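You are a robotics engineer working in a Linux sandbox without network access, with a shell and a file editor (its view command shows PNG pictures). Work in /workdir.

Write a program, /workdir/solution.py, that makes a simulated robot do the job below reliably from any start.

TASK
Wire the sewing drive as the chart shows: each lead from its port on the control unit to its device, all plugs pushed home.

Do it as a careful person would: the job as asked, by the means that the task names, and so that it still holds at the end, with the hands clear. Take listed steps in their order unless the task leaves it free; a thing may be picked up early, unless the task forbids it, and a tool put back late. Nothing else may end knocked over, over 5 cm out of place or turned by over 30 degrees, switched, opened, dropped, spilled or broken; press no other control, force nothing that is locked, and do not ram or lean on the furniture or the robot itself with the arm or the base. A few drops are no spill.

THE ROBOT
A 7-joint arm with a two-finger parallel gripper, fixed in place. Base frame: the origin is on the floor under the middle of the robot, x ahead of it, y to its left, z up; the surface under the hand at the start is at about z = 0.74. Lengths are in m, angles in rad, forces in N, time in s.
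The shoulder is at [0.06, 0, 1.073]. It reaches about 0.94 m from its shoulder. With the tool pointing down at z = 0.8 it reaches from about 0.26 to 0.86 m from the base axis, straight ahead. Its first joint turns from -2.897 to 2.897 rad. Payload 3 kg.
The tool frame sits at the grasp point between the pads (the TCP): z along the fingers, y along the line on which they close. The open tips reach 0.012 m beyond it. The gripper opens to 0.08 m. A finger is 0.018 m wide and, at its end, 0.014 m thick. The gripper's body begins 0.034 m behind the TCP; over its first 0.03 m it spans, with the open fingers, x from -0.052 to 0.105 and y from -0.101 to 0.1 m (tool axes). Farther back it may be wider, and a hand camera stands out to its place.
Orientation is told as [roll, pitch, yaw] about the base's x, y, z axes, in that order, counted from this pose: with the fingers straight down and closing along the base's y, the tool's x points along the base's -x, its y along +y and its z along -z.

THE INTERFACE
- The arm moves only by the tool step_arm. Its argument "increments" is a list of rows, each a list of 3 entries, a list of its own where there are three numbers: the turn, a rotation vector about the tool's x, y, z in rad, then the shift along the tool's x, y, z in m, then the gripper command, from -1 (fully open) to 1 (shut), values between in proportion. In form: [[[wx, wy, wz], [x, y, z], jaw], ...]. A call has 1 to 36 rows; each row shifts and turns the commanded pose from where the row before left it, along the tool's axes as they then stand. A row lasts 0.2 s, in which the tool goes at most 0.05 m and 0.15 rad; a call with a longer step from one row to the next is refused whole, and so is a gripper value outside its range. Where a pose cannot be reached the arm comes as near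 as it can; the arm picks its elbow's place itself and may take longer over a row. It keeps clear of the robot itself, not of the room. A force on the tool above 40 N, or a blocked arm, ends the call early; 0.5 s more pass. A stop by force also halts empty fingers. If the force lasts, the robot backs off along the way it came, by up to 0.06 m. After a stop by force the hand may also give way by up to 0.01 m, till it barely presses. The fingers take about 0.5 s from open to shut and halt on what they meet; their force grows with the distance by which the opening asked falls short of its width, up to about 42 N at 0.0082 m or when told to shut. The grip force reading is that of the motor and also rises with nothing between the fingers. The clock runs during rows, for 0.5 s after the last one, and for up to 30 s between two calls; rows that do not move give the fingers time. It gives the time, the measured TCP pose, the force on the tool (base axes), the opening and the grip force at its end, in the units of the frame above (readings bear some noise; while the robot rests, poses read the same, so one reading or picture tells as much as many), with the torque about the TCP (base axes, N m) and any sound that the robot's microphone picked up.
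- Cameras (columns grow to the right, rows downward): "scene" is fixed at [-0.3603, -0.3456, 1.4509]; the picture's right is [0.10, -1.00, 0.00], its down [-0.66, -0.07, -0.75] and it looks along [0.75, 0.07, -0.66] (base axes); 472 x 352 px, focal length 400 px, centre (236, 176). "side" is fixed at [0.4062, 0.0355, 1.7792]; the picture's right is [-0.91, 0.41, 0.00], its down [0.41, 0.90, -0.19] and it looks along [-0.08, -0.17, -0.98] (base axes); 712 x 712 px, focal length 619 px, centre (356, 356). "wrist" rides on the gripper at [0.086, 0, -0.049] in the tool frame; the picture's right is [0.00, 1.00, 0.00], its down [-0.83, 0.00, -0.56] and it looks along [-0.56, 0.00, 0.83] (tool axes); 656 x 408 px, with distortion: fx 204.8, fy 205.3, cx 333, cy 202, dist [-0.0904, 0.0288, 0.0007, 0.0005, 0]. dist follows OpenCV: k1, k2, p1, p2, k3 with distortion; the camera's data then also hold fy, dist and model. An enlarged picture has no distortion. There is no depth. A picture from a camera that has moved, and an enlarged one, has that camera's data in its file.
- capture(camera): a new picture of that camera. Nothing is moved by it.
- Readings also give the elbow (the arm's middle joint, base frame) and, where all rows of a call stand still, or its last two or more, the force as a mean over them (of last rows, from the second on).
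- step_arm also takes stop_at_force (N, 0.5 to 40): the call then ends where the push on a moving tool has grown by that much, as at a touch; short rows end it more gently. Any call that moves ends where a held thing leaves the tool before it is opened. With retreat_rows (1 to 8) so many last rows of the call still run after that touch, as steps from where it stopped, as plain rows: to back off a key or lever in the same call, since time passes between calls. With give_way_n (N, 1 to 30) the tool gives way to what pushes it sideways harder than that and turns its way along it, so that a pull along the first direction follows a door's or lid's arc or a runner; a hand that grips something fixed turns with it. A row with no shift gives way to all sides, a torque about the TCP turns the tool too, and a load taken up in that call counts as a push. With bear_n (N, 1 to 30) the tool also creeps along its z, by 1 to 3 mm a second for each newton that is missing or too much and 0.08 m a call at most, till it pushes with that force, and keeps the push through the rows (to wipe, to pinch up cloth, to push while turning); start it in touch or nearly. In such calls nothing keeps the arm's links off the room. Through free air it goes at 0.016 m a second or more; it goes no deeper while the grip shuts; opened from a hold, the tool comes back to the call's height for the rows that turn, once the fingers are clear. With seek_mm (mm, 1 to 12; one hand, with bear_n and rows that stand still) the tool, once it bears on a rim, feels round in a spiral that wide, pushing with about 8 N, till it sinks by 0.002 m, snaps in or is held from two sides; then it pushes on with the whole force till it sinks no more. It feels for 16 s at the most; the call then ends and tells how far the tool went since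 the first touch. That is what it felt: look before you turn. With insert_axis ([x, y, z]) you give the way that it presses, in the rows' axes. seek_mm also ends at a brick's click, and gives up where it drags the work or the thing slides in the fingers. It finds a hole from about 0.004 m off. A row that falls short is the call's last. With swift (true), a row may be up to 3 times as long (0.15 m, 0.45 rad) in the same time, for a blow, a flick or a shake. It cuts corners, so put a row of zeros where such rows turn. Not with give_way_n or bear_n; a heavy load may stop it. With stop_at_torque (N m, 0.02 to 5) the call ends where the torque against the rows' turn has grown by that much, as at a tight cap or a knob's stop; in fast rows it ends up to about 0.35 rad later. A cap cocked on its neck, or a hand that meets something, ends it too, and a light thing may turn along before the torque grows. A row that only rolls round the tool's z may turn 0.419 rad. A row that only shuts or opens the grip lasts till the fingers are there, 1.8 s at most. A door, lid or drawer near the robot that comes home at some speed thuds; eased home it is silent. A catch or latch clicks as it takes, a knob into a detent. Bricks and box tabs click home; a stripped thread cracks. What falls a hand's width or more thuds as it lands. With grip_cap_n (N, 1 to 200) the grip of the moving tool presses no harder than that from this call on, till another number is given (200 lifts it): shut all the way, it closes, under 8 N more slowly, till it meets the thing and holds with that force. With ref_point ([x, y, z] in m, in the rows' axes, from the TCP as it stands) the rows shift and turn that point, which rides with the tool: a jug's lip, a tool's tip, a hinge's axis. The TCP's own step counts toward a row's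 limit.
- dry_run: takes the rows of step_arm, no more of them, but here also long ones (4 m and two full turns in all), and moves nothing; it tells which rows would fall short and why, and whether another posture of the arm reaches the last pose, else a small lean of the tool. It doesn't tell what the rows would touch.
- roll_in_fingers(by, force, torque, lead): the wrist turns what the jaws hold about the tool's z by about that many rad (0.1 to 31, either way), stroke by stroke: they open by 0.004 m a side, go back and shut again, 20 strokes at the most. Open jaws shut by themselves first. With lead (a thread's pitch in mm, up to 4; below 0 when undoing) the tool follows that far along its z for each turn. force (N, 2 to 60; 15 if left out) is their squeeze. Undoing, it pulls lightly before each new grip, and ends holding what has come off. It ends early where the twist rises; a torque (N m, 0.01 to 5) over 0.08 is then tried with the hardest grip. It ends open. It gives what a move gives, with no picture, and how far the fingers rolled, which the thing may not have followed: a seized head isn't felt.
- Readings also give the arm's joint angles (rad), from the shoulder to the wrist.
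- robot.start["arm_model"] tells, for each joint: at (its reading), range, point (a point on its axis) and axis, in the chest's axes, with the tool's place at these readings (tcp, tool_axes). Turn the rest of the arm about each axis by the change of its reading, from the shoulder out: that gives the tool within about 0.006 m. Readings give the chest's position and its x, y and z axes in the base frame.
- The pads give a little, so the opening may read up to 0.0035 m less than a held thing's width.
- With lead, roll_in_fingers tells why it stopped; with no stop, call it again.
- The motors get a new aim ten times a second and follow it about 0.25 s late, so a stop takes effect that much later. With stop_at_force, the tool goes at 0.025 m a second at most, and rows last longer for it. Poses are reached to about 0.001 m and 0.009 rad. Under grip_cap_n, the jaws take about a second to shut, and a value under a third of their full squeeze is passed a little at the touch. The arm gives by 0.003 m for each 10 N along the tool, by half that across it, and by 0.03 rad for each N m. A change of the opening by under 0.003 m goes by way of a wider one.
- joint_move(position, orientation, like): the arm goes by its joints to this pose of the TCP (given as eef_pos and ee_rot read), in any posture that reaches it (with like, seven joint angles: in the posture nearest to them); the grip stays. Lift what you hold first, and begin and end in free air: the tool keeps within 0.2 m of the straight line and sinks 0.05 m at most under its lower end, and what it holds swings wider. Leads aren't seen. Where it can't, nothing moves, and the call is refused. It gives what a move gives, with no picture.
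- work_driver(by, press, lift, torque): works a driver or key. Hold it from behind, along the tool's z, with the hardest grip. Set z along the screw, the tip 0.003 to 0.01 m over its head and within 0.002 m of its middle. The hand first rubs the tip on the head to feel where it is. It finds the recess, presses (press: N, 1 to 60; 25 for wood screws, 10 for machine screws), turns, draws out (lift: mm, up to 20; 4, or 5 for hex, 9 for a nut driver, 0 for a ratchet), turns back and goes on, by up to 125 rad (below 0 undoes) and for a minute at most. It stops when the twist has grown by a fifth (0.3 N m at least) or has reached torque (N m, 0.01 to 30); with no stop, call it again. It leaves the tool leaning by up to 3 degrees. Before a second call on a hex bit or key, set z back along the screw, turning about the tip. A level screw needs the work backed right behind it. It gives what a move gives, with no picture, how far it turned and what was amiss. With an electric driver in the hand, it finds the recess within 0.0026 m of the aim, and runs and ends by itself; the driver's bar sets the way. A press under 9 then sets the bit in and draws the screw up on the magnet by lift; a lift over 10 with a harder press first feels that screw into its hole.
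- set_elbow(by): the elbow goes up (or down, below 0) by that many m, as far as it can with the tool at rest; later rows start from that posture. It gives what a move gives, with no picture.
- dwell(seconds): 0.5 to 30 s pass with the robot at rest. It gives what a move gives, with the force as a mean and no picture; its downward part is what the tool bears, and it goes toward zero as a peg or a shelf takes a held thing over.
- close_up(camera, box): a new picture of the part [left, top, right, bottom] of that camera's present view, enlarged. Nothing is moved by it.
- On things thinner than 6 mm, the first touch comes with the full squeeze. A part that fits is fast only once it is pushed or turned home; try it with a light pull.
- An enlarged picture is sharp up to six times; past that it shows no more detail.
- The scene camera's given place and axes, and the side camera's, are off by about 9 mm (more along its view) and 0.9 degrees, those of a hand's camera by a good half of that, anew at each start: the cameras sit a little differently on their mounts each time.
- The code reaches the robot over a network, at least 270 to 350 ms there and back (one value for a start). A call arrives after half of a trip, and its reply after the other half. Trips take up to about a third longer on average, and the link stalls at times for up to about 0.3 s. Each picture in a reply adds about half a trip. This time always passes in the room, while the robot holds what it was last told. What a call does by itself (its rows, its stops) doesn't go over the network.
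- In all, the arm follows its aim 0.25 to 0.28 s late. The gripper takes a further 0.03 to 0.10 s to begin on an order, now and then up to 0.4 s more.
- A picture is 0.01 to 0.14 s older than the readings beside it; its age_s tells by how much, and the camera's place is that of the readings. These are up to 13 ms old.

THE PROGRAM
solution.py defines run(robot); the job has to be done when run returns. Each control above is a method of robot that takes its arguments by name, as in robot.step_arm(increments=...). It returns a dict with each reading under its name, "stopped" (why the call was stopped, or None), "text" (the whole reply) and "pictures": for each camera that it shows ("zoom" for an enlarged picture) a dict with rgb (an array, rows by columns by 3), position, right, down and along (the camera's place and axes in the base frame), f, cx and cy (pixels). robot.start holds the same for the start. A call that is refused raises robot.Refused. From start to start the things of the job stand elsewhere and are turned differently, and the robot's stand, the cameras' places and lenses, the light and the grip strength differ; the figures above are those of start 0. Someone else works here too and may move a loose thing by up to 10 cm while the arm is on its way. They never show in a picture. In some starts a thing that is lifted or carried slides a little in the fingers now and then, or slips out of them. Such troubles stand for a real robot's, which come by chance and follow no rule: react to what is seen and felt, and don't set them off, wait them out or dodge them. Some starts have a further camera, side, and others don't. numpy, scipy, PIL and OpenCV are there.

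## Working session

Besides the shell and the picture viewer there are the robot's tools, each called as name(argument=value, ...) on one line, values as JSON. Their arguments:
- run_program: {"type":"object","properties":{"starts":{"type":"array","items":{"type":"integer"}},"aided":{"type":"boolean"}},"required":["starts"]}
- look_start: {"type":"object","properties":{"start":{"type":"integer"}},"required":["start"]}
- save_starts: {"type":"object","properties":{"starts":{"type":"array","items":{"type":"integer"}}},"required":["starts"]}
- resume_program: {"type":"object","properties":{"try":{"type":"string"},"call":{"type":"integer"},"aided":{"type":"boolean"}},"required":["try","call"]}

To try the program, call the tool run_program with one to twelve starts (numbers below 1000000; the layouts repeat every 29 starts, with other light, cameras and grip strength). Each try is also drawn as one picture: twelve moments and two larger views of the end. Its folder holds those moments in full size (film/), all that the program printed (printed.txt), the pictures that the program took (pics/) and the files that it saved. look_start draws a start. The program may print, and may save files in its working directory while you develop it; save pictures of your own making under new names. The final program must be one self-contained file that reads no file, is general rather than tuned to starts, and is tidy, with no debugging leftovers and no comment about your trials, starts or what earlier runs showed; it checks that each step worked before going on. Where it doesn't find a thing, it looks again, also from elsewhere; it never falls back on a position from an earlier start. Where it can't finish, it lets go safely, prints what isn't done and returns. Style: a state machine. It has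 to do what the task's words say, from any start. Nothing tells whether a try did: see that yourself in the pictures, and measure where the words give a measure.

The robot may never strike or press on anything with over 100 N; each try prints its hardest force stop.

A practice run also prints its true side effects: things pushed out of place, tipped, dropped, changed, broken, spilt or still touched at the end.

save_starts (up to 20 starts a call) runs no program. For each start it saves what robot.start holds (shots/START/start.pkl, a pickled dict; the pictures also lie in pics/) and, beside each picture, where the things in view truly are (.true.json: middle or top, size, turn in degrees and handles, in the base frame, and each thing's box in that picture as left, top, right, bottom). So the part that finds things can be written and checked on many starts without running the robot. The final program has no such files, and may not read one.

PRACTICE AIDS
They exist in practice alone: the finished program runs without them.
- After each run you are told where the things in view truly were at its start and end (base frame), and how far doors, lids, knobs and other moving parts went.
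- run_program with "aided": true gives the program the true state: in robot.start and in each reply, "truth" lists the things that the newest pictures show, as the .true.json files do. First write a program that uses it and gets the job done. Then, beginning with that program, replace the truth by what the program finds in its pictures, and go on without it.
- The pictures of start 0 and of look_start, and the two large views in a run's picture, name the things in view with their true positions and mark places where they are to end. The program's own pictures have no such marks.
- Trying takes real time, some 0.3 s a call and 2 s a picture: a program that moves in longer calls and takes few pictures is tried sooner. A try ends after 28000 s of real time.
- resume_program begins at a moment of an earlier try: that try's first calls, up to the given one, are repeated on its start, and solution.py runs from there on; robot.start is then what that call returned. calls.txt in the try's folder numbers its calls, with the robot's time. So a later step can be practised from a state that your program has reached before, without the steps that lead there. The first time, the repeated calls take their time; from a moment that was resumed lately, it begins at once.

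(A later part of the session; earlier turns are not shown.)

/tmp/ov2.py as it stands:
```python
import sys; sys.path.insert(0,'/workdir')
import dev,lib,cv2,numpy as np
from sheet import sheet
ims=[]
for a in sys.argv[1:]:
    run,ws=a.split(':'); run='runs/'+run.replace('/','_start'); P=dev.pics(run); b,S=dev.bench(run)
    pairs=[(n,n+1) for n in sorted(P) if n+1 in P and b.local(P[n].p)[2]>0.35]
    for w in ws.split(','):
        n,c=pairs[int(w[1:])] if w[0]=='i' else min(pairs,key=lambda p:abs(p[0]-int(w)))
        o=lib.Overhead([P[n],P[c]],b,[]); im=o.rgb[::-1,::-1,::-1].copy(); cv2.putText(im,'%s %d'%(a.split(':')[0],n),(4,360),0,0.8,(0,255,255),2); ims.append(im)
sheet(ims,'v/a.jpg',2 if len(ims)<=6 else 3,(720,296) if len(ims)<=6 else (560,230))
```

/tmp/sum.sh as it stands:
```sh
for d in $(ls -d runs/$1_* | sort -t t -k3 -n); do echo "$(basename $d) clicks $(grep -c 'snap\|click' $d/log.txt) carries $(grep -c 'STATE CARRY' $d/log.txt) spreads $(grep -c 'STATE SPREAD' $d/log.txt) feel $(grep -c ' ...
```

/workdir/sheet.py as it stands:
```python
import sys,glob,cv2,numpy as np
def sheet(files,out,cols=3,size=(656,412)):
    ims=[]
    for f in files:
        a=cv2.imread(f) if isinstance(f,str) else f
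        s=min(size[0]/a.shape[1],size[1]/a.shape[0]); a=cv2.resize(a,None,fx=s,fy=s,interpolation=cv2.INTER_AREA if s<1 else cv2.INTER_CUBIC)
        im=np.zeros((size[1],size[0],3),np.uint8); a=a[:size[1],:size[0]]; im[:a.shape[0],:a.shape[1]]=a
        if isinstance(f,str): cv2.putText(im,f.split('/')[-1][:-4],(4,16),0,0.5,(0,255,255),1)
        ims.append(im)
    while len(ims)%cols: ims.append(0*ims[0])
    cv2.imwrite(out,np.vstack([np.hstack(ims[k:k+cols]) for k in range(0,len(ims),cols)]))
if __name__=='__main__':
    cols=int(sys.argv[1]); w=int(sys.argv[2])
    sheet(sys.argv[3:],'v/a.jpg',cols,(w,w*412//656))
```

run_program(starts=[37,43,49,50,57,59,60,61,62,63,64,65], aided=true)

```text
start 37: the program ran to its end; ended at 781 s after 401 calls; force stops 0; side effects: none; picture: runs/022_start37/film.png
truly, at the start (base frame, m): green lead middle [0.203, -0.249, 0.745]; green plug middle [0.302, -0.252, 0.748], turned -137.0 degrees; green plug middle [0.247, -0.362, 0.748], turned -129.0 degrees; yellow lead middle [0.394, -0.014, 0.743]; yellow plug middle [0.495, -0.062, 0.748], turned -151.0 degrees; yellow plug middle [0.381, -0.125, 0.748], turned -151.0 degrees; red lead middle [0.018, -0.482, 0.743]; red plug middle [0.131, -0.493, 0.748], turned -130.0 degrees; red plug middle [0.046, -0.592, 0.748], turned -130.0 degrees; blue lead middle [0.214, -0.256, 0.743]; blue plug middle [0.293, -0.334, 0.748], turned -169.0 degrees; blue plug middle [0.163, -0.358, 0.748], turned -173.0 degrees
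truly, at the end (base frame, m): green lead middle [0.366, -0.196, 0.773]; green plug middle [0.347, -0.325, 0.776], turned 45.0 degrees; green plug middle [0.495, -0.177, 0.776], turned 45.0 degrees; yellow lead middle [0.193, -0.36, 0.763]; yellow plug middle [0.315, -0.355, 0.776], turned -135.0 degrees; yellow plug middle [0.186, -0.483, 0.776], turned -135.0 degrees; red lead middle [0.297, -0.26, 0.763]; red plug middle [0.424, -0.248, 0.776], turned -135.0 degrees; red plug middle [0.285, -0.387, 0.776], turned -136.0 degrees; blue lead middle [0.125, -0.432, 0.765]; blue plug middle [0.253, -0.417, 0.777], turned -135.0 degrees; blue plug middle [0.112, -0.558, 0.776], turned -135.0 degrees; pink footbed middle [-0.05, -0.622, 0.762], turned -135.0 degrees; heel strap middle [0.039, -0.732, 0.771], turned -135.0 degrees; cork midsole middle [-0.113, -0.686, 0.766], turned -135.0 degrees; sole board middle [-0.113, -0.686, 0.75], turned -135.0 degrees
END 8 0 401

start 43: the program ran to its end; ended at 697 s after 362 calls; force stops 0; side effects: none; picture: runs/022_start43/film.png
truly, at the start (base frame, m): green lead middle [0.337, 0.153, 0.743]; green plug middle [0.299, 0.26, 0.748], turned -16.0 degrees; green plug middle [0.425, 0.225, 0.748], turned -16.0 degrees; yellow lead middle [0.074, 0.417, 0.743]; yellow plug middle [0.056, 0.528, 0.748], turned -26.0 degrees; yellow plug middle [0.172, 0.47, 0.748], turned -26.0 degrees; red lead middle [0.406, 0.048, 0.743]; red plug middle [0.432, 0.158, 0.748], turned -48.0 degrees; red plug middle [0.519, 0.061, 0.748], turned -48.0 degrees; blue lead middle [0.244, 0.29, 0.743]; blue plug middle [0.232, 0.389, 0.748], turned -21.0 degrees; blue plug middle [0.353, 0.342, 0.748],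 turned -21.0 degrees; wiring chart middle [0.595, 0.542, 0.873], turned -61.0 degrees
truly, at the end (base frame, m): green lead middle [0.195, 0.436, 0.767]; green plug middle [0.177, 0.566, 0.776], turned -45.0 degrees; green plug middle [0.325, 0.418, 0.776], turned -45.0 degrees; yellow lead middle [0.36, 0.264, 0.763]; yellow plug middle [0.355, 0.386, 0.776], turned -45.0 degrees; yellow plug middle [0.484, 0.257, 0.776], turned -45.0 degrees; red lead middle [0.259, 0.368, 0.763]; red plug middle [0.248, 0.495, 0.776], turned -45.0 degrees; red plug middle [0.387, 0.356, 0.776], turned -45.0 degrees; blue lead middle [0.425, 0.205, 0.765]; blue plug middle [0.417, 0.324, 0.776], turned -45.0 degrees; blue plug middle [0.558, 0.183, 0.776], turned -45.0 degrees; pink footbed middle [0.622, 0.021, 0.762], turned -45.0 degrees; heel strap middle [0.732, 0.109, 0.771], turned -45.0 degrees; cork midsole middle [0.686, -0.043, 0.766], turned -45.0 degrees; sole board middle [0.686, -0.042, 0.75], turned -45.0 degrees
END 8 0 362

start 49: the program ran to its end; ended at 857 s after 428 calls; force stops 0; side effects: none; picture: runs/022_start49/film.png
truly, at the start (base frame, m): green lead middle [0.302, 0.25, 0.743]; green plug middle [0.386, 0.317, 0.748], turned -87.0 degrees; green plug middle [0.401, 0.213, 0.748], turned -74.0 degrees; yellow lead middle [0.117, 0.511, 0.743]; yellow plug middle [0.125, 0.622, 0.748], turned -40.0 degrees; yellow plug middle [0.225, 0.538, 0.748], turned -40.0 degrees; red lead middle [0.457, 0.119, 0.743]; red plug middle [0.521, 0.212, 0.748], turned -70.0 degrees; red plug middle [0.566, 0.09, 0.748], turned -70.0 degrees; blue lead middle [0.252, 0.363, 0.743]; blue plug middle [0.247, 0.472, 0.748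], turned -36.0 degrees; blue plug middle [0.358, 0.404, 0.748], turned -34.0 degrees; wiring chart middle [0.589, 0.634, 0.873], turned -54.0 degrees
truly, at the end (base frame, m): green lead middle [0.231, 0.472, 0.766]; green plug middle [0.212, 0.601, 0.776], turned -45.0 degrees; green plug middle [0.36, 0.454, 0.776], turned -45.0 degrees; yellow lead middle [0.396, 0.298, 0.764]; yellow plug middle [0.39, 0.421, 0.776], turned -45.0 degrees; yellow plug middle [0.519, 0.292, 0.776], turned -45.0 degrees; red lead middle [0.298, 0.415, 0.767]; red plug middle [0.422, 0.392, 0.776], turned -45.0 degrees; red plug middle [0.283, 0.531, 0.776], turned -44.0 degrees; blue lead middle [0.467, 0.233, 0.764]; blue plug middle [0.452, 0.359, 0.777], turned -45.0 degrees; blue plug middle [0.593, 0.218, 0.776], turned -45.0 degrees; pink footbed middle [0.657, 0.057, 0.762], turned -45.0 degrees; heel strap middle [0.767, 0.145, 0.771], turned -45.0 degrees; cork midsole middle [0.721, -0.007, 0.766], turned -45.0 degrees; sole board middle [0.721, -0.007, 0.75], turned -45.0 degrees
T 140 GRASP_PLUG the red plug is no longer where it was
T 167 PINCH_CABLE the red lead is no longer where it was
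END 8 3 428

start 50: the program ran to its end; ended at 849 s after 430 calls; force stops 0; side effects: none; picture: runs/022_start50/film.png
truly, at the start (base frame, m): green lead middle [0.275, -0.149, 0.745]; green plug middle [0.348, -0.242, 0.748], turned -173.0 degrees; green plug middle [0.222, -0.24, 0.748], turned -169.0 degrees; yellow lead middle [0.394, -0.05, 0.743]; yellow plug middle [0.497, -0.009, 0.748], turned -104.0 degrees; yellow plug middle [0.466, -0.135, 0.748], turned -104.0 degrees; red lead middle [0.081, -0.267, 0.742]; red plug middle [0.17, -0.336, 0.748], turned -163.0 degrees; red plug middle [0.046, -0.375, 0.748], turned -163.0 degrees; blue lead middle [0.277, -0.163, 0.743]; blue plug middle [0.39, -0.169, 0.748], turned -131.0 degrees; blue plug middle [0.299, -0.274, 0.748], turned -131.0 degrees
truly, at the end (base frame, m): green lead middle [0.402, -0.16, 0.763]; green plug middle [0.531, -0.142, 0.776], turned -135.0 degrees; green plug middle [0.383, -0.29, 0.776], turned -135.0 degrees; yellow lead middle [0.229, -0.326, 0.759]; yellow plug middle [0.35, -0.319, 0.776], turned -135.0 degrees; yellow plug middle [0.222, -0.448, 0.776], turned -135.0 degrees; red lead middle [0.332, -0.227, 0.759]; red plug middle [0.46, -0.212, 0.776], turned -135.0 degrees; red plug middle [0.321, -0.352, 0.776], turned -135.0 degrees; blue lead middle [0.163, -0.396, 0.762]; blue plug middle [0.288, -0.382, 0.776], turned -135.0 degrees; blue plug middle [0.148, -0.522, 0.776], turned -135.0 degrees; pink footbed middle [-0.014, -0.587, 0.762], turned -135.0 degrees; heel strap middle [0.074, -0.696, 0.771], turned -135.0 degrees; cork midsole middle [-0.078, -0.651, 0.766], turned -135.0 degrees; sole board middle [-0.078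, -0.651, 0.75], turned -135.0 degrees
END 8 0 430

start 57: the program ran to its end; ended at 791 s after 401 calls; force stops 0; side effects: none; picture: runs/022_start57/film.png
truly, at the start (base frame, m): green lead middle [0.348, 0.252, 0.743]; green plug middle [0.316, 0.361, 0.748], turned -19.0 degrees; green plug middle [0.439, 0.319, 0.748], turned -19.0 degrees; yellow lead middle [0.123, 0.429, 0.743]; yellow plug middle [0.107, 0.54, 0.748], turned -27.0 degrees; yellow plug middle [0.222, 0.481, 0.748], turned -27.0 degrees; red lead middle [0.474, 0.126, 0.743]; red plug middle [0.546, 0.214, 0.748], turned -75.0 degrees; red plug middle [0.58, 0.088, 0.748], turned -75.0 degrees; blue lead middle [0.286, 0.331, 0.744]; blue plug middle [0.312, 0.44, 0.748], turned -49.0 degrees; blue plug middle [0.397, 0.342, 0.748], turned -49.0 degrees; pink footbed middle [0.693, 0.021, 0.762], turned -45.0 degrees
truly, at the end (base frame, m): green lead middle [0.267, 0.438, 0.76]; green plug middle [0.248, 0.566, 0.776], turned -45.0 degrees; green plug middle [0.396, 0.418, 0.776], turned -45.0 degrees; yellow lead middle [0.431, 0.264, 0.762]; yellow plug middle [0.425, 0.386, 0.776], turned -45.0 degrees; yellow plug middle [0.554, 0.257, 0.776], turned -45.0 degrees; red lead middle [0.332, 0.369, 0.757]; red plug middle [0.318, 0.495, 0.776], turned -45.0 degrees; red plug middle [0.458, 0.356, 0.776], turned -45.0 degrees; blue lead middle [0.502, 0.198, 0.765]; blue plug middle [0.488, 0.324, 0.776], turned -45.0 degrees; blue plug middle [0.628, 0.183, 0.776], turned -45.0 degrees; pink footbed middle [0.693, 0.021, 0.762], turned -45.0 degrees; heel strap middle [0.802, 0.109, 0.771], turned -45.0 degrees; cork midsole middle [0.757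, -0.043, 0.766], turned -45.0 degrees; sole board middle [0.757, -0.042, 0.75], turned -45.0 degrees
END 8 0 401

start 59: the program ran to its end; ended at 781 s after 404 calls; force stops 0; side effects: none; picture: runs/022_start59/film.png
truly, at the start (base frame, m): green lead middle [0.317, 0.207, 0.743]; green plug middle [0.318, 0.32, 0.748], turned -37.0 degrees; green plug middle [0.428, 0.239, 0.748], turned -40.0 degrees; yellow lead middle [0.252, 0.343, 0.743]; yellow plug middle [0.217, 0.445, 0.748], turned -19.0 degrees; yellow plug middle [0.344, 0.413, 0.748], turned -21.0 degrees; red lead middle [0.48, 0.067, 0.743]; red plug middle [0.554, 0.152, 0.748], turned -77.0 degrees; red plug middle [0.585, 0.026, 0.748], turned -76.0 degrees; blue lead middle [0.267, 0.343, 0.744]; blue plug middle [0.296, 0.455, 0.748], turned -48.0 degrees; blue plug middle [0.374, 0.349, 0.748], turned -47.0 degrees; pink footbed middle [0.693, 0.021, 0.762], turned -45.0 degrees
truly, at the end (base frame, m): green lead middle [0.266, 0.436, 0.767]; green plug middle [0.248, 0.566, 0.776], turned -45.0 degrees; green plug middle [0.396, 0.418, 0.776], turned -45.0 degrees; yellow lead middle [0.431, 0.265, 0.761]; yellow plug middle [0.425, 0.386, 0.776], turned -45.0 degrees; yellow plug middle [0.554, 0.257, 0.776], turned -45.0 degrees; red lead middle [0.33, 0.368, 0.762]; red plug middle [0.318, 0.495, 0.776], turned -45.0 degrees; red plug middle [0.458, 0.356, 0.776], turned -45.0 degrees; blue lead middle [0.501, 0.2, 0.761]; blue plug middle [0.488, 0.324, 0.776], turned -45.0 degrees; blue plug middle [0.628, 0.183, 0.776], turned -45.0 degrees; pink footbed middle [0.693, 0.021, 0.762], turned -45.0 degrees; heel strap middle [0.802,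 0.109, 0.771], turned -45.0 degrees; cork midsole middle [0.757, -0.043, 0.766], turned -45.0 degrees; sole board middle [0.757, -0.042, 0.75], turned -45.0 degrees
END 8 0 404

start 60: the program ran to its end; ended at 769 s after 391 calls; force stops 0; side effects: none; picture: runs/022_start60/film.png
truly, at the start (base frame, m): green lead middle [0.388, 0.219, 0.744]; green plug middle [0.334, 0.319, 0.748], turned -6.0 degrees; green plug middle [0.463, 0.304, 0.748], turned -6.0 degrees; yellow lead middle [0.126, 0.463, 0.743]; yellow plug middle [0.104, 0.573, 0.748], turned -24.0 degrees; yellow plug middle [0.223, 0.519, 0.748], turned -24.0 degrees; red lead middle [0.391, 0.133, 0.745]; red plug middle [0.411, 0.246, 0.748], turned -44.0 degrees; red plug middle [0.5, 0.153, 0.748], turned -43.0 degrees; blue lead middle [0.319, 0.29, 0.743]; blue plug middle [0.294, 0.399, 0.748], turned -23.0 degrees; blue plug middle [0.414, 0.348, 0.748], turned -23.0 degrees
truly, at the end (base frame, m): green lead middle [0.23, 0.472, 0.768]; green plug middle [0.212, 0.601, 0.776], turned -45.0 degrees; green plug middle [0.36, 0.454, 0.776], turned -45.0 degrees; yellow lead middle [0.395, 0.299, 0.763]; yellow plug middle [0.39, 0.421, 0.776], turned -45.0 degrees; yellow plug middle [0.519, 0.293, 0.776], turned -45.0 degrees; red lead middle [0.297, 0.403, 0.758]; red plug middle [0.283, 0.531, 0.776], turned -44.0 degrees; red plug middle [0.422, 0.392, 0.776], turned -45.0 degrees; blue lead middle [0.466, 0.232, 0.766]; blue plug middle [0.452, 0.359, 0.776], turned -45.0 degrees; blue plug middle [0.593, 0.218, 0.776], turned -45.0 degrees; pink footbed middle [0.657, 0.057, 0.762], turned -45.0 degrees; heel strap middle [0.767, 0.145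, 0.771], turned -45.0 degrees; cork midsole middle [0.721, -0.007, 0.766], turned -45.0 degrees; sole board middle [0.721, -0.007, 0.75], turned -45.0 degrees
END 8 0 391

start 61: the program ran to its end; ended at 771 s after 400 calls; force stops 0; side effects: none; picture: runs/022_start61/film.png
truly, at the start (base frame, m): green lead middle [0.294, 0.179, 0.745]; green plug middle [0.273, 0.291, 0.748], turned -24.0 degrees; green plug middle [0.392, 0.237, 0.748], turned -25.0 degrees; yellow lead middle [0.235, 0.286, 0.744]; yellow plug middle [0.186, 0.383, 0.748], turned -12.0 degrees; yellow plug middle [0.316, 0.366, 0.748], turned -11.0 degrees; red lead middle [0.442, 0.052, 0.743]; red plug middle [0.525, 0.128, 0.748], turned -82.0 degrees; red plug middle [0.543, 0.0, 0.748], turned -82.0 degrees; blue lead middle [0.242, 0.236, 0.743]; blue plug middle [0.231, 0.347, 0.748], turned -31.0 degrees; blue plug middle [0.344, 0.281, 0.748], turned -29.0 degrees; wiring chart middle [0.559, 0.582, 0.873], turned -55.0 degrees
truly, at the end (base frame, m): green lead middle [0.23, 0.402, 0.767]; green plug middle [0.212, 0.531, 0.776], turned -45.0 degrees; green plug middle [0.36, 0.383, 0.776], turned -45.0 degrees; yellow lead middle [0.396, 0.229, 0.761]; yellow plug middle [0.39, 0.35, 0.776], turned -45.0 degrees; yellow plug middle [0.519, 0.222, 0.776], turned -45.0 degrees; red lead middle [0.295, 0.332, 0.763]; red plug middle [0.283, 0.46, 0.776], turned -45.0 degrees; red plug middle [0.423, 0.321, 0.776], turned -45.0 degrees; blue lead middle [0.466, 0.163, 0.761]; blue plug middle [0.452, 0.288, 0.776], turned -45.0 degrees; blue plug middle [0.593, 0.148, 0.776], turned -45.0 degrees; pink footbed middle [0.657, -0.014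, 0.762], turned -45.0 degrees; heel strap middle [0.767, 0.074, 0.771], turned -45.0 degrees; cork midsole middle [0.721, -0.078, 0.766], turned -45.0 degrees; sole board middle [0.721, -0.078, 0.75], turned -45.0 degrees
END 8 0 400

start 62: the program ran to its end; ended at 670 s after 357 calls; force stops 0; side effects: none; picture: runs/022_start62/film.png
truly, at the start (base frame, m): green lead middle [0.221, 0.25, 0.743]; green plug middle [0.294, 0.329, 0.748], turned -80.0 degrees; green plug middle [0.329, 0.213, 0.748], turned -76.0 degrees; yellow lead middle [0.096, 0.372, 0.745]; yellow plug middle [0.092, 0.482, 0.748], turned -33.0 degrees; yellow plug middle [0.202, 0.413, 0.748], turned -35.0 degrees; red lead middle [0.418, 0.052, 0.743]; red plug middle [0.373, 0.155, 0.748], turned -12.0 degrees; red plug middle [0.501, 0.129, 0.748], turned -12.0 degrees; blue lead middle [0.148, 0.346, 0.744]; blue plug middle [0.168, 0.462, 0.748], turned -38.0 degrees; blue plug middle [0.24, 0.372, 0.748], turned -31.0 degrees
truly, at the end (base frame, m): green lead middle [0.16, 0.472, 0.766]; green plug middle [0.142, 0.601, 0.776], turned -45.0 degrees; green plug middle [0.29, 0.454, 0.776], turned -45.0 degrees; yellow lead middle [0.326, 0.299, 0.762]; yellow plug middle [0.319, 0.421, 0.776], turned -45.0 degrees; yellow plug middle [0.448, 0.292, 0.776], turned -45.0 degrees; red lead middle [0.225, 0.403, 0.761]; red plug middle [0.213, 0.53, 0.776], turned -44.0 degrees; red plug middle [0.352, 0.391, 0.776], turned -45.0 degrees; blue lead middle [0.396, 0.233, 0.764]; blue plug middle [0.382, 0.359, 0.776], turned -45.0 degrees; blue plug middle [0.522, 0.218, 0.776], turned -45.0 degrees; pink footbed middle [0.587, 0.057,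 0.762], turned -45.0 degrees; heel strap middle [0.696, 0.145, 0.771], turned -45.0 degrees; cork midsole middle [0.651, -0.007, 0.766], turned -45.0 degrees; sole board middle [0.651, -0.007, 0.75], turned -45.0 degrees
END 8 0 357

start 63: the program ran to its end; ended at 2523 s after 1115 calls; force stops 0; side effects: none; picture: runs/022_start63/film.png
truly, at the start (base frame, m): green lead middle [0.413, 0.16, 0.744]; green plug middle [0.379, 0.267, 0.748], turned -17.0 degrees; green plug middle [0.505, 0.229, 0.748], turned -20.0 degrees; yellow lead middle [0.097, 0.492, 0.743]; yellow plug middle [0.162, 0.583, 0.748], turned -71.0 degrees; yellow plug middle [0.204, 0.46, 0.748], turned -71.0 degrees; red lead middle [0.501, 0.131, 0.743]; red plug middle [0.577, 0.216, 0.748], turned -78.0 degrees; red plug middle [0.605, 0.089, 0.748], turned -75.0 degrees; blue lead middle [0.301, 0.209, 0.744]; blue plug middle [0.32, 0.321, 0.748], turned -44.0 degrees; blue plug middle [0.416, 0.219, 0.748], turned -51.0 degrees
truly, at the end (base frame, m): green lead middle [0.266, 0.436, 0.766]; green plug middle [0.248, 0.566, 0.776], turned -45.0 degrees; green plug middle [0.395, 0.418, 0.776], turned -45.0 degrees; yellow lead middle [0.431, 0.264, 0.763]; yellow plug middle [0.425, 0.386, 0.776], turned -45.0 degrees; yellow plug middle [0.554, 0.257, 0.776], turned -45.0 degrees; red lead middle [0.332, 0.366, 0.758]; red plug middle [0.319, 0.495, 0.775], turned -44.0 degrees; red plug middle [0.458, 0.356, 0.776], turned -45.0 degrees; blue lead middle [0.495, 0.086, 0.745]; blue plug middle [0.511, 0.154, 0.749], turned -113.0 degrees; blue plug middle [0.564, 0.123, 0.748], turned 11.0 degrees; pink footbed middle [0.693, 0.021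, 0.762], turned -45.0 degrees; heel strap middle [0.802, 0.109, 0.771], turned -45.0 degrees; cork midsole middle [0.757, -0.043, 0.766], turned -45.0 degrees; sole board middle [0.757, -0.042, 0.75], turned -45.0 degrees
T 612 CHOOSE a lead is out of sight or out of reach
T 808 CHOOSE a lead is out of sight or out of reach
T 814 CHOOSE a lead is out of sight or out of reach
Not done: the blue lead is not plugged into lift.
Not done: the blue lead is not plugged into D.
END 6 4 1115

start 64: the program ran to its end; ended at 1225 s after 631 calls; force stops 0; side effects: drive red lead a on the floor; drive red lead b on the floor; picture: runs/022_start64/film.png
truly, at the start (base frame, m): green lead middle [0.368, 0.192, 0.743]; green plug middle [0.358, 0.305, 0.748], turned -30.0 degrees; green plug middle [0.47, 0.239, 0.748], turned -30.0 degrees; yellow lead middle [0.076, 0.556, 0.743]; yellow plug middle [0.115, 0.661, 0.748], turned -56.0 degrees; yellow plug middle [0.188, 0.553, 0.748], turned -56.0 degrees; red lead middle [0.471, 0.057, 0.743]; red plug middle [0.476, 0.17, 0.748], turned -37.0 degrees; red plug middle [0.579, 0.091, 0.748], turned -37.0 degrees; blue lead middle [0.193, 0.383, 0.743]; blue plug middle [0.268, 0.466, 0.748], turned -78.0 degrees; blue plug middle [0.295, 0.339, 0.748], turned -78.0 degrees; pink footbed middle [0.657, 0.057, 0.762], turned -45.0 degrees; cork midsole middle [0.721, -0.007, 0.766], turned -45.0 degrees; sole board middle [0.721, -0.007, 0.75], turned -45.0 degrees; heel strap middle [0.767, 0.145, 0.771], turned -45.0 degrees
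truly, at the end (base frame, m): green lead middle [0.23, 0.472, 0.767]; green plug middle [0.212, 0.602, 0.776], turned -45.0 degrees; green plug middle [0.36, 0.454, 0.776], turned -46.0 degrees; yellow lead middle [0.396, 0.3, 0.759]; yellow plug middle [0.39, 0.421, 0.776], turned -45.0 degrees; yellow plug middle [0.519, 0.293, 0.776], turned -45.0 degrees; red lead middle [-0.183, 0.462, 0.012]; red plug middle [-0.156, 0.383, 0.008], turned 72.0 degrees; red plug middle [-0.075, 0.446, 0.012], turned 29.0 degrees; blue lead middle [0.467, 0.233, 0.763]; blue plug middle [0.452, 0.359, 0.776], turned -45.0 degrees; blue plug middle [0.593, 0.218, 0.776], turned -45.0 degrees
T 159 GRASP_PLUG the red plug is no longer where it was
T 400 CHOOSE a lead is out of sight or out of reach
T 412 CHOOSE a lead is out of sight or out of reach
T 424 CHOOSE a lead is out of sight or out of reach
T 436 CHOOSE a lead is out of sight or out of reach
T 448 CHOOSE a lead is out of sight or out of reach
Not done: the red lead is not plugged into motor.
Not done: the red lead is not plugged into C.
END 6 21 631

start 65: the program ran to its end; ended at 734 s after 398 calls; force stops 0; side effects: none; picture: runs/022_start65/film.png
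truly, at the start (base frame, m): green lead middle [0.307, 0.193, 0.743]; green plug middle [0.348, 0.298, 0.748], turned -56.0 degrees; green plug middle [0.42, 0.19, 0.748], turned -56.0 degrees; yellow lead middle [0.073, 0.372, 0.743]; yellow plug middle [0.035, 0.477, 0.748], turned -16.0 degrees; yellow plug middle [0.16, 0.442, 0.748], turned -16.0 degrees; red lead middle [0.45, 0.021, 0.743]; red plug middle [0.431, 0.132, 0.748], turned -25.0 degrees; red plug middle [0.549, 0.076, 0.748], turned -25.0 degrees; blue lead middle [0.202, 0.301, 0.743]; blue plug middle [0.213, 0.412, 0.748], turned -42.0 degrees; blue plug middle [0.31, 0.326, 0.748], turned -42.0 degrees
truly, at the end (base frame, m): green lead middle [-0.037, 0.524, 0.761]; green plug middle [0.001, 0.63, 0.748], turned -50.0 degrees; green plug middle [-0.092, 0.543, 0.748], turned 107.0 degrees; yellow lead middle [0.36, 0.264, 0.763]; yellow plug middle [0.355, 0.386, 0.776], turned -45.0 degrees; yellow plug middle [0.483, 0.257, 0.776], turned -45.0 degrees; red lead middle [0.259, 0.368, 0.764]; red plug middle [0.248, 0.495, 0.776], turned -45.0 degrees; red plug middle [0.387, 0.356, 0.776], turned -45.0 degrees; blue lead middle [0.431, 0.197, 0.765]; blue plug middle [0.417, 0.324, 0.776], turned -45.0 degrees; blue plug middle [0.558, 0.183, 0.776], turned -45.0 degrees
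T 275 CHOOSE a lead is out of sight or out of reach
T 281 CHOOSE a lead is out of sight or out of reach
T 287 CHOOSE a lead is out of sight or out of reach
T 293 CHOOSE a lead is out of sight or out of reach
T 299 CHOOSE a lead is out of sight or out of reach
T 305 CHOOSE a lead is out of sight or out of reach
Not done: the green lead is not plugged into treadle.
Not done: the green lead is not plugged into A.
END 6 21 398
```

```bash
cd /workdir; sh /tmp/sum.sh 022 | uniq -c; grep -c HANGS runs/022*/log.txt | tr '\n' ' '; for s in 49 63 64 65; do echo; echo == $s; grep -n 'left the\|slip\|thud\|no longer hold\|fell' runs/022_start$s/log.txt | cut -c1-330 | head; grep 'carry\|take\|TROUBLE' runs/022_start$s/log.txt | uniq | awk '{printf "%s %s %s %s %s | ", $1,$2,$3,$4,$NF}' | sed 's/carry //g; s/\[-0.2[0-9]* //g' | fold -w 220 | head -8; done
```

```text
      1 022_start37 clicks 8 carries 7 spreads 1 feel 3 leant 0 refused 0 END 8 troubles 0 calls 401
      1 022_start43 clicks 8 carries 6 spreads 0 feel 0 leant 0 refused 0 END 8 troubles 0 calls 362
      1 022_start49 clicks 8 carries 7 spreads 0 feel 1 leant 0 refused 0 END 8 troubles 3 calls 428
      1 TROUBLE GRASP_PLUG the red plug is no longer where it was
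      1 TROUBLE PINCH_CABLE the red lead is no longer where it was
      1 022_start50 clicks 8 carries 8 spreads 1 feel 2 leant 0 refused 0 END 8 troubles 0 calls 430
      1 022_start57 clicks 8 carries 8 spreads 0 feel 0 leant 0 refused 0 END 8 troubles 0 calls 401
      1 022_start59 clicks 8 carries 8 spreads 0 feel 2 leant 0 refused 0 END 8 troubles 0 calls 404
      1 022_start60 clicks 8 carries 7 spreads 0 feel 0 leant 0 refused 0 END 8 troubles 0 calls 391
      1 022_start61 clicks 8 carries 6 spreads 2 feel 0 leant 0 refused 0 END 8 troubles 0 calls 400
      1 022_start62 clicks 8 carries 6 spreads 0 feel 0 leant 0 refused 0 END 8 troubles 0 calls 357
      1 022_start63 clicks 6 carries 48 spreads 0 feel 1 leant 0 refused 0 END 6 troubles 4 calls 1115
      3 TROUBLE CHOOSE a lead is out of sight or out of reach
      1 022_start64 clicks 6 carries 6 spreads 0 feel 1 leant 0 refused 0 END 6 troubles 21 calls 631
      1 TROUBLE GRASP_PLUG the red plug is no longer where it was
     20 TROUBLE CHOOSE a lead is out of sight or out of reach
      1 022_start65 clicks 6 carries 5 spreads 0 feel 1 leant 0 refused 0 END 6 troubles 21 calls 398
     21 TROUBLE CHOOSE a lead is out of sight or out of reach
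runs/022_start37/log.txt:0 runs/022_start43/log.txt:0 runs/022_start49/log.txt:0 runs/022_start50/log.txt:0 runs/022_start57/log.txt:0 runs/022_start59/log.txt:0 runs/022_start60/log.txt:0 runs/022_start61/log.txt:0 runs/022_start62/log.txt:0 runs/022_start63/log.txt:0 runs/022_start64/log.txt:0 runs/022_start65/log.txt:0 
== 49
yellow 0.4 0.001 | green 0.256 0.001 | yellow -0.105 -0.0 | red 0.399 -0.001 | blue -0.251 -0.001 | red 0.079 -0.001 | take red None [-228. 8.] | TROUBLE GRASP_PLUG the red was | take red None [-228. 8.] | red 0.112 0.03
4 | TROUBLE PINCH_CABLE the red was | red [-0.166 0.135 0.08 | take red motor [-111. 8.] | take red C [-90. 8.] | take yellow lamp [ 8.] | take yellow B [-84. 8.] | take blue lift [ 8.] | take blue D [ 8.] | take green t
readle [-80. 8.] | take green A [-72. 8.] | 
== 63
yellow 0.399 -0.001 | blue 0.113 0.036 | green 0.254 -0.001 | red -0.106 -0.001 | green 0.278 0.024 | yellow 0.4 0.0 | blue -0.251 -0.001 | yellow 0.4 -0.0 | red 0.08 0.0 | yellow -0.105 0.0 | blue -0.249 0.001 | blue -0
.213 0.041 | blue -0.287 -0.04 | take red motor [-80. 8.] | take red C [-70. 8.] | blue [-0.176 -0.197 0.07 | blue -0.25 0.0 | blue -0.249 0.001 | blue -0.236 0.014 | blue -0.286 -0.039 | take yellow lamp [ 8.] | take ye
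llow B [-78. 8.] | take green treadle [-87. 8.] | take green A [-66. 8.] | blue [-0.167 -0.195 0.079 | blue -0.25 0.0 | blue -0.251 -0.001 | blue -0.214 0.039 | blue -0.287 -0.04 | TROUBLE CHOOSE a lead reach | blue [-0.
166 -0.195 0.081 | blue -0.25 0.0 | blue -0.25 0.0 | blue -0.213 0.04 | blue -0.286 -0.039 | blue [-0.166 -0.195 0.08 | blue -0.249 0.001 | blue -0.25 -0.0 | blue -0.213 0.041 | blue -0.286 -0.04 | TROUBLE CHOOSE a lead 
reach | blue [-0.166 -0.195 0.08 | blue -0.25 0.0 | blue -0.25 0.0 | blue -0.214 0.04 | blue -0.286 -0.039 | blue [-0.167 -0.195 0.08 | blue -0.251 -0.001 | blue -0.25 -0.0 | blue -0.214 0.039 | blue -0.287 -0.041 | blue
 -0.23 0.02 | blue -0.25 -0.0 | blue -0.25 -0.0 | blue -0.232 0.018 | blue -0.286 -0.04 | blue [-0.166 -0.195 0.08 | 
== 64
444:   #272 step_arm t=655.0 p=[0.0251, 0.5692, 0.9049] q=[1.47, 0.3, 0.16, 2.14, -0.07, 0.71, 1.74] F=[0.2, 0.0, -0.2] w=0.0799 ['heard: thud, thud, thud']
yellow 0.4 -0.0 | green 0.256 0.001 | yellow -0.105 -0.0 | red 0.399 -0.001 | blue -0.251 -0.001 | red 0.081 0.001 | take red None [-217. 8.] | take red None [-210. 8.] | TROUBLE GRASP_PLUG the red was | take red None [-
171. 8.] | take yellow lamp [ 8.] | take yellow B [-81. 8.] | take red None [-210. 8.] | take blue lift [ 8.] | take blue D [ 8.] | take green treadle [-75. 8.] | take green A [-71. 8.] | TROUBLE CHOOSE a lead reach | 
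== 65
green 0.4 0.032 | yellow -0.11 -0.005 | red 0.255 -0.0 | blue -0.25 0.0 | red 0.08 0.0 | take red motor [-74. 8.] | take red C [-70. 8.] | take yellow lamp [ 8.] | take yellow B [-72. 8.] | take blue lift [ 8.] | take bl
ue D [ 8.] | TROUBLE CHOOSE a lead reach | 
```

```bash
cd /workdir; for s in 49 64; do echo == $s; grep -v '^   #\|^STATE\|fit\|truth\|gap' runs/022_start$s/log.txt | grep 'red\|TROUBLE' | sed -n 14,30p | cut -c1-170; done; echo == 63;  grep 'lead blue' runs/022_start63/log.txt | sed -n 5,16p; echo == 65; grep -v '^   #\|^STATE\|fit\|truth\|gap' runs/022_start65/log.txt | head -12 | cut -c1-170; python3 /tmp/ov2.py 022/49:i5,i6,i7,i8 022/64:i5,i6,i7 022/63:i6,i7,i8,i11,i12 022/65:i0,i1,i2
```

```text
== 49
    carry red [-0.215  0.079  0.025] handle [-0.216  0.401] 92 s -0.001
    lead red [(-78, 100, -18), (-228, 103, 143)] bend [-211.0, 109.0] len 116 {}
    take red None [-228.  103.    8.]
TROUBLE GRASP_PLUG the red plug is no longer where it was
    lead red [(-77, 100, -17), (-228, 103, 142)] bend [-211.0, 109.0] len 116 {}
    take red None [-228.  103.    8.]
    lead yellow [(-83, -60, -18), (-80, -150, 15)] bend [-220.0, -104.0] len 286 {'red': 12}
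    lead red [(-157, -24, 74), (-158, -205, -111)] bend [-167.0, -183.0] len 134 {}
    lead blue [(-85, -212, -27), (-83, -276, 24)] bend [-214.0, -244.0] len 286 {'red': 21}
    plan ready ['green', 'yellow', 'blue'] stuck [] [('red', 0.08)]
    carry red [-0.205  0.112  0.025] handle [-0.176 -0.169] 119 s 0.034
TROUBLE PINCH_CABLE the red lead is no longer where it was
    lead yellow [(-83, -60, -17), (-80, -150, 15)] bend [-220.0, -104.0] len 286 {'red': 12}
    lead red [(-157, -24, 73), (-158, -205, -111)] bend [-167.0, -183.0] len 134 {}
    lead blue [(-85, -212, -27), (-83, -276, 22)] bend [-214.0, -244.0] len 286 {'red': 21}
    plan ready ['green', 'yellow', 'blue'] stuck [] [('red', 0.08)]
    carry red [-0.166  0.135  0.025] handle [-0.181 -0.124] 80 s 0.08
== 64
    carry red [-0.215  0.081  0.025] handle [-0.216  0.401] 89 s 0.001
    lead red [(-217, 31, -132), (-78, 40, 11)] bend [-188.0, 125.0] len 88 {}
    take red None [-217.   31.    8.]
    lead green [(-75, 287, -17), (-76, 230, 22)] bend [-217.0, 255.0] len 284 {'red': 26}
    lead red [(-170, 397, 92), (-210, 228, -88)] bend [-124.0, 315.0] len 86 {}
    take red None [-210.  228.    8.]
TROUBLE GRASP_PLUG the red plug is no longer where it was
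    lead green [(-75, 287, -17), (-76, 229, 22)] bend [-217.0, 256.0] len 282 {'red': 28}
    lead red [(-171, 397, 92), (-211, 228, -88)] bend [-125.0, 314.0] len 88 {}
    take red None [-171.  397.    8.]
    lead red [(-210, 27, -92), (-214, 42, 108)] bend 0 len 0 {}
    lead red [(-210, 27, -92)] bend [-251.0, 92.0] len 86 {}
    lead red [(-210, 27, -92)] bend [-252.0, 90.0] len 84 {}
    take red None [-210.   27.    8.]
    lead red [] bend 0 len 0 {}
    lead red [] bend 0 len 0 {}
    lead red [] bend 0 len 0 {}
== 63
    lead blue [(-91, 143, -16), (-73, 2, -2)] bend [-209.0, 71.0] len 288 {}
    lead blue [(-91, 143, -16), (-73, 2, -2)] bend [-209.0, 73.0] len 286 {}
    lead blue [(-91, 144, -16), (-73, 2, -2)] bend [-209.0, 72.0] len 288 {}
    lead blue [] bend [-214.0, -259.0] len 182 {}
    lead blue [] bend [-214.0, -259.0] len 350 {}
    lead blue [] bend [-214.0, -248.0] len 322 {}
    lead blue [] bend [-214.0, -247.0] len 324 {}
    lead blue [] bend [-213.0, -250.0] len 320 {}
    lead blue [] bend [-196.0, -266.0] len 200 {}
    lead blue [(-63, -208, -35), (-91, -296, 21)] bend [-202.0, -237.0] len 288 {}
    lead blue [] bend [-207.0, -262.0] len 136 {}
    lead blue [] bend [-205.0, -246.0] len 354 {}
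== 65
shoulder?
    lead green [(-83, -36, -13), (-109, -163, -11)] bend [-231.0, -71.0] len 286 {}
    lead yellow [(-176, 313, 30), (-112, 200, 30)] bend [-264.0, 188.0] len 286 {}
    lead red [(-143, -212, 19), (-99, -335, 19)] bend [-247.0, -318.0] len 280 {}
    lead blue [(-96, 141, 4), (-88, 11, 2)] bend [-225.0, 69.0] len 286 {}
    plan ready [] stuck [] [('green', 0.4), ('yellow', -0.105), ('green', 0.255), ('red', 0.4), ('blue', -0.25), ('red', 0.08)]
    carry green [-0.206  0.4    0.025] handle [-0.216 -0.044] 48 s 0.032
    lead green [(-93, 444, -5), (-218, 447, 100)] bend [-207.0, 345.0] len 78 {}
    lead yellow [(-176, 312, 30), (-112, 199, 30)] bend [-264.0, 188.0] len 286 {}
    lead red [(-142, -213, 19), (-99, -336, 19)] bend [-247.0, -318.0] len 280 {}
    lead blue [(-96, 141, 4), (-88, 10, 2)] bend [-225.0, 67.0] len 284 {}
    plan ready [] stuck [] [('yellow', -0.105), ('red', 0.255), ('blue', -0.25), ('red', 0.08)]
```

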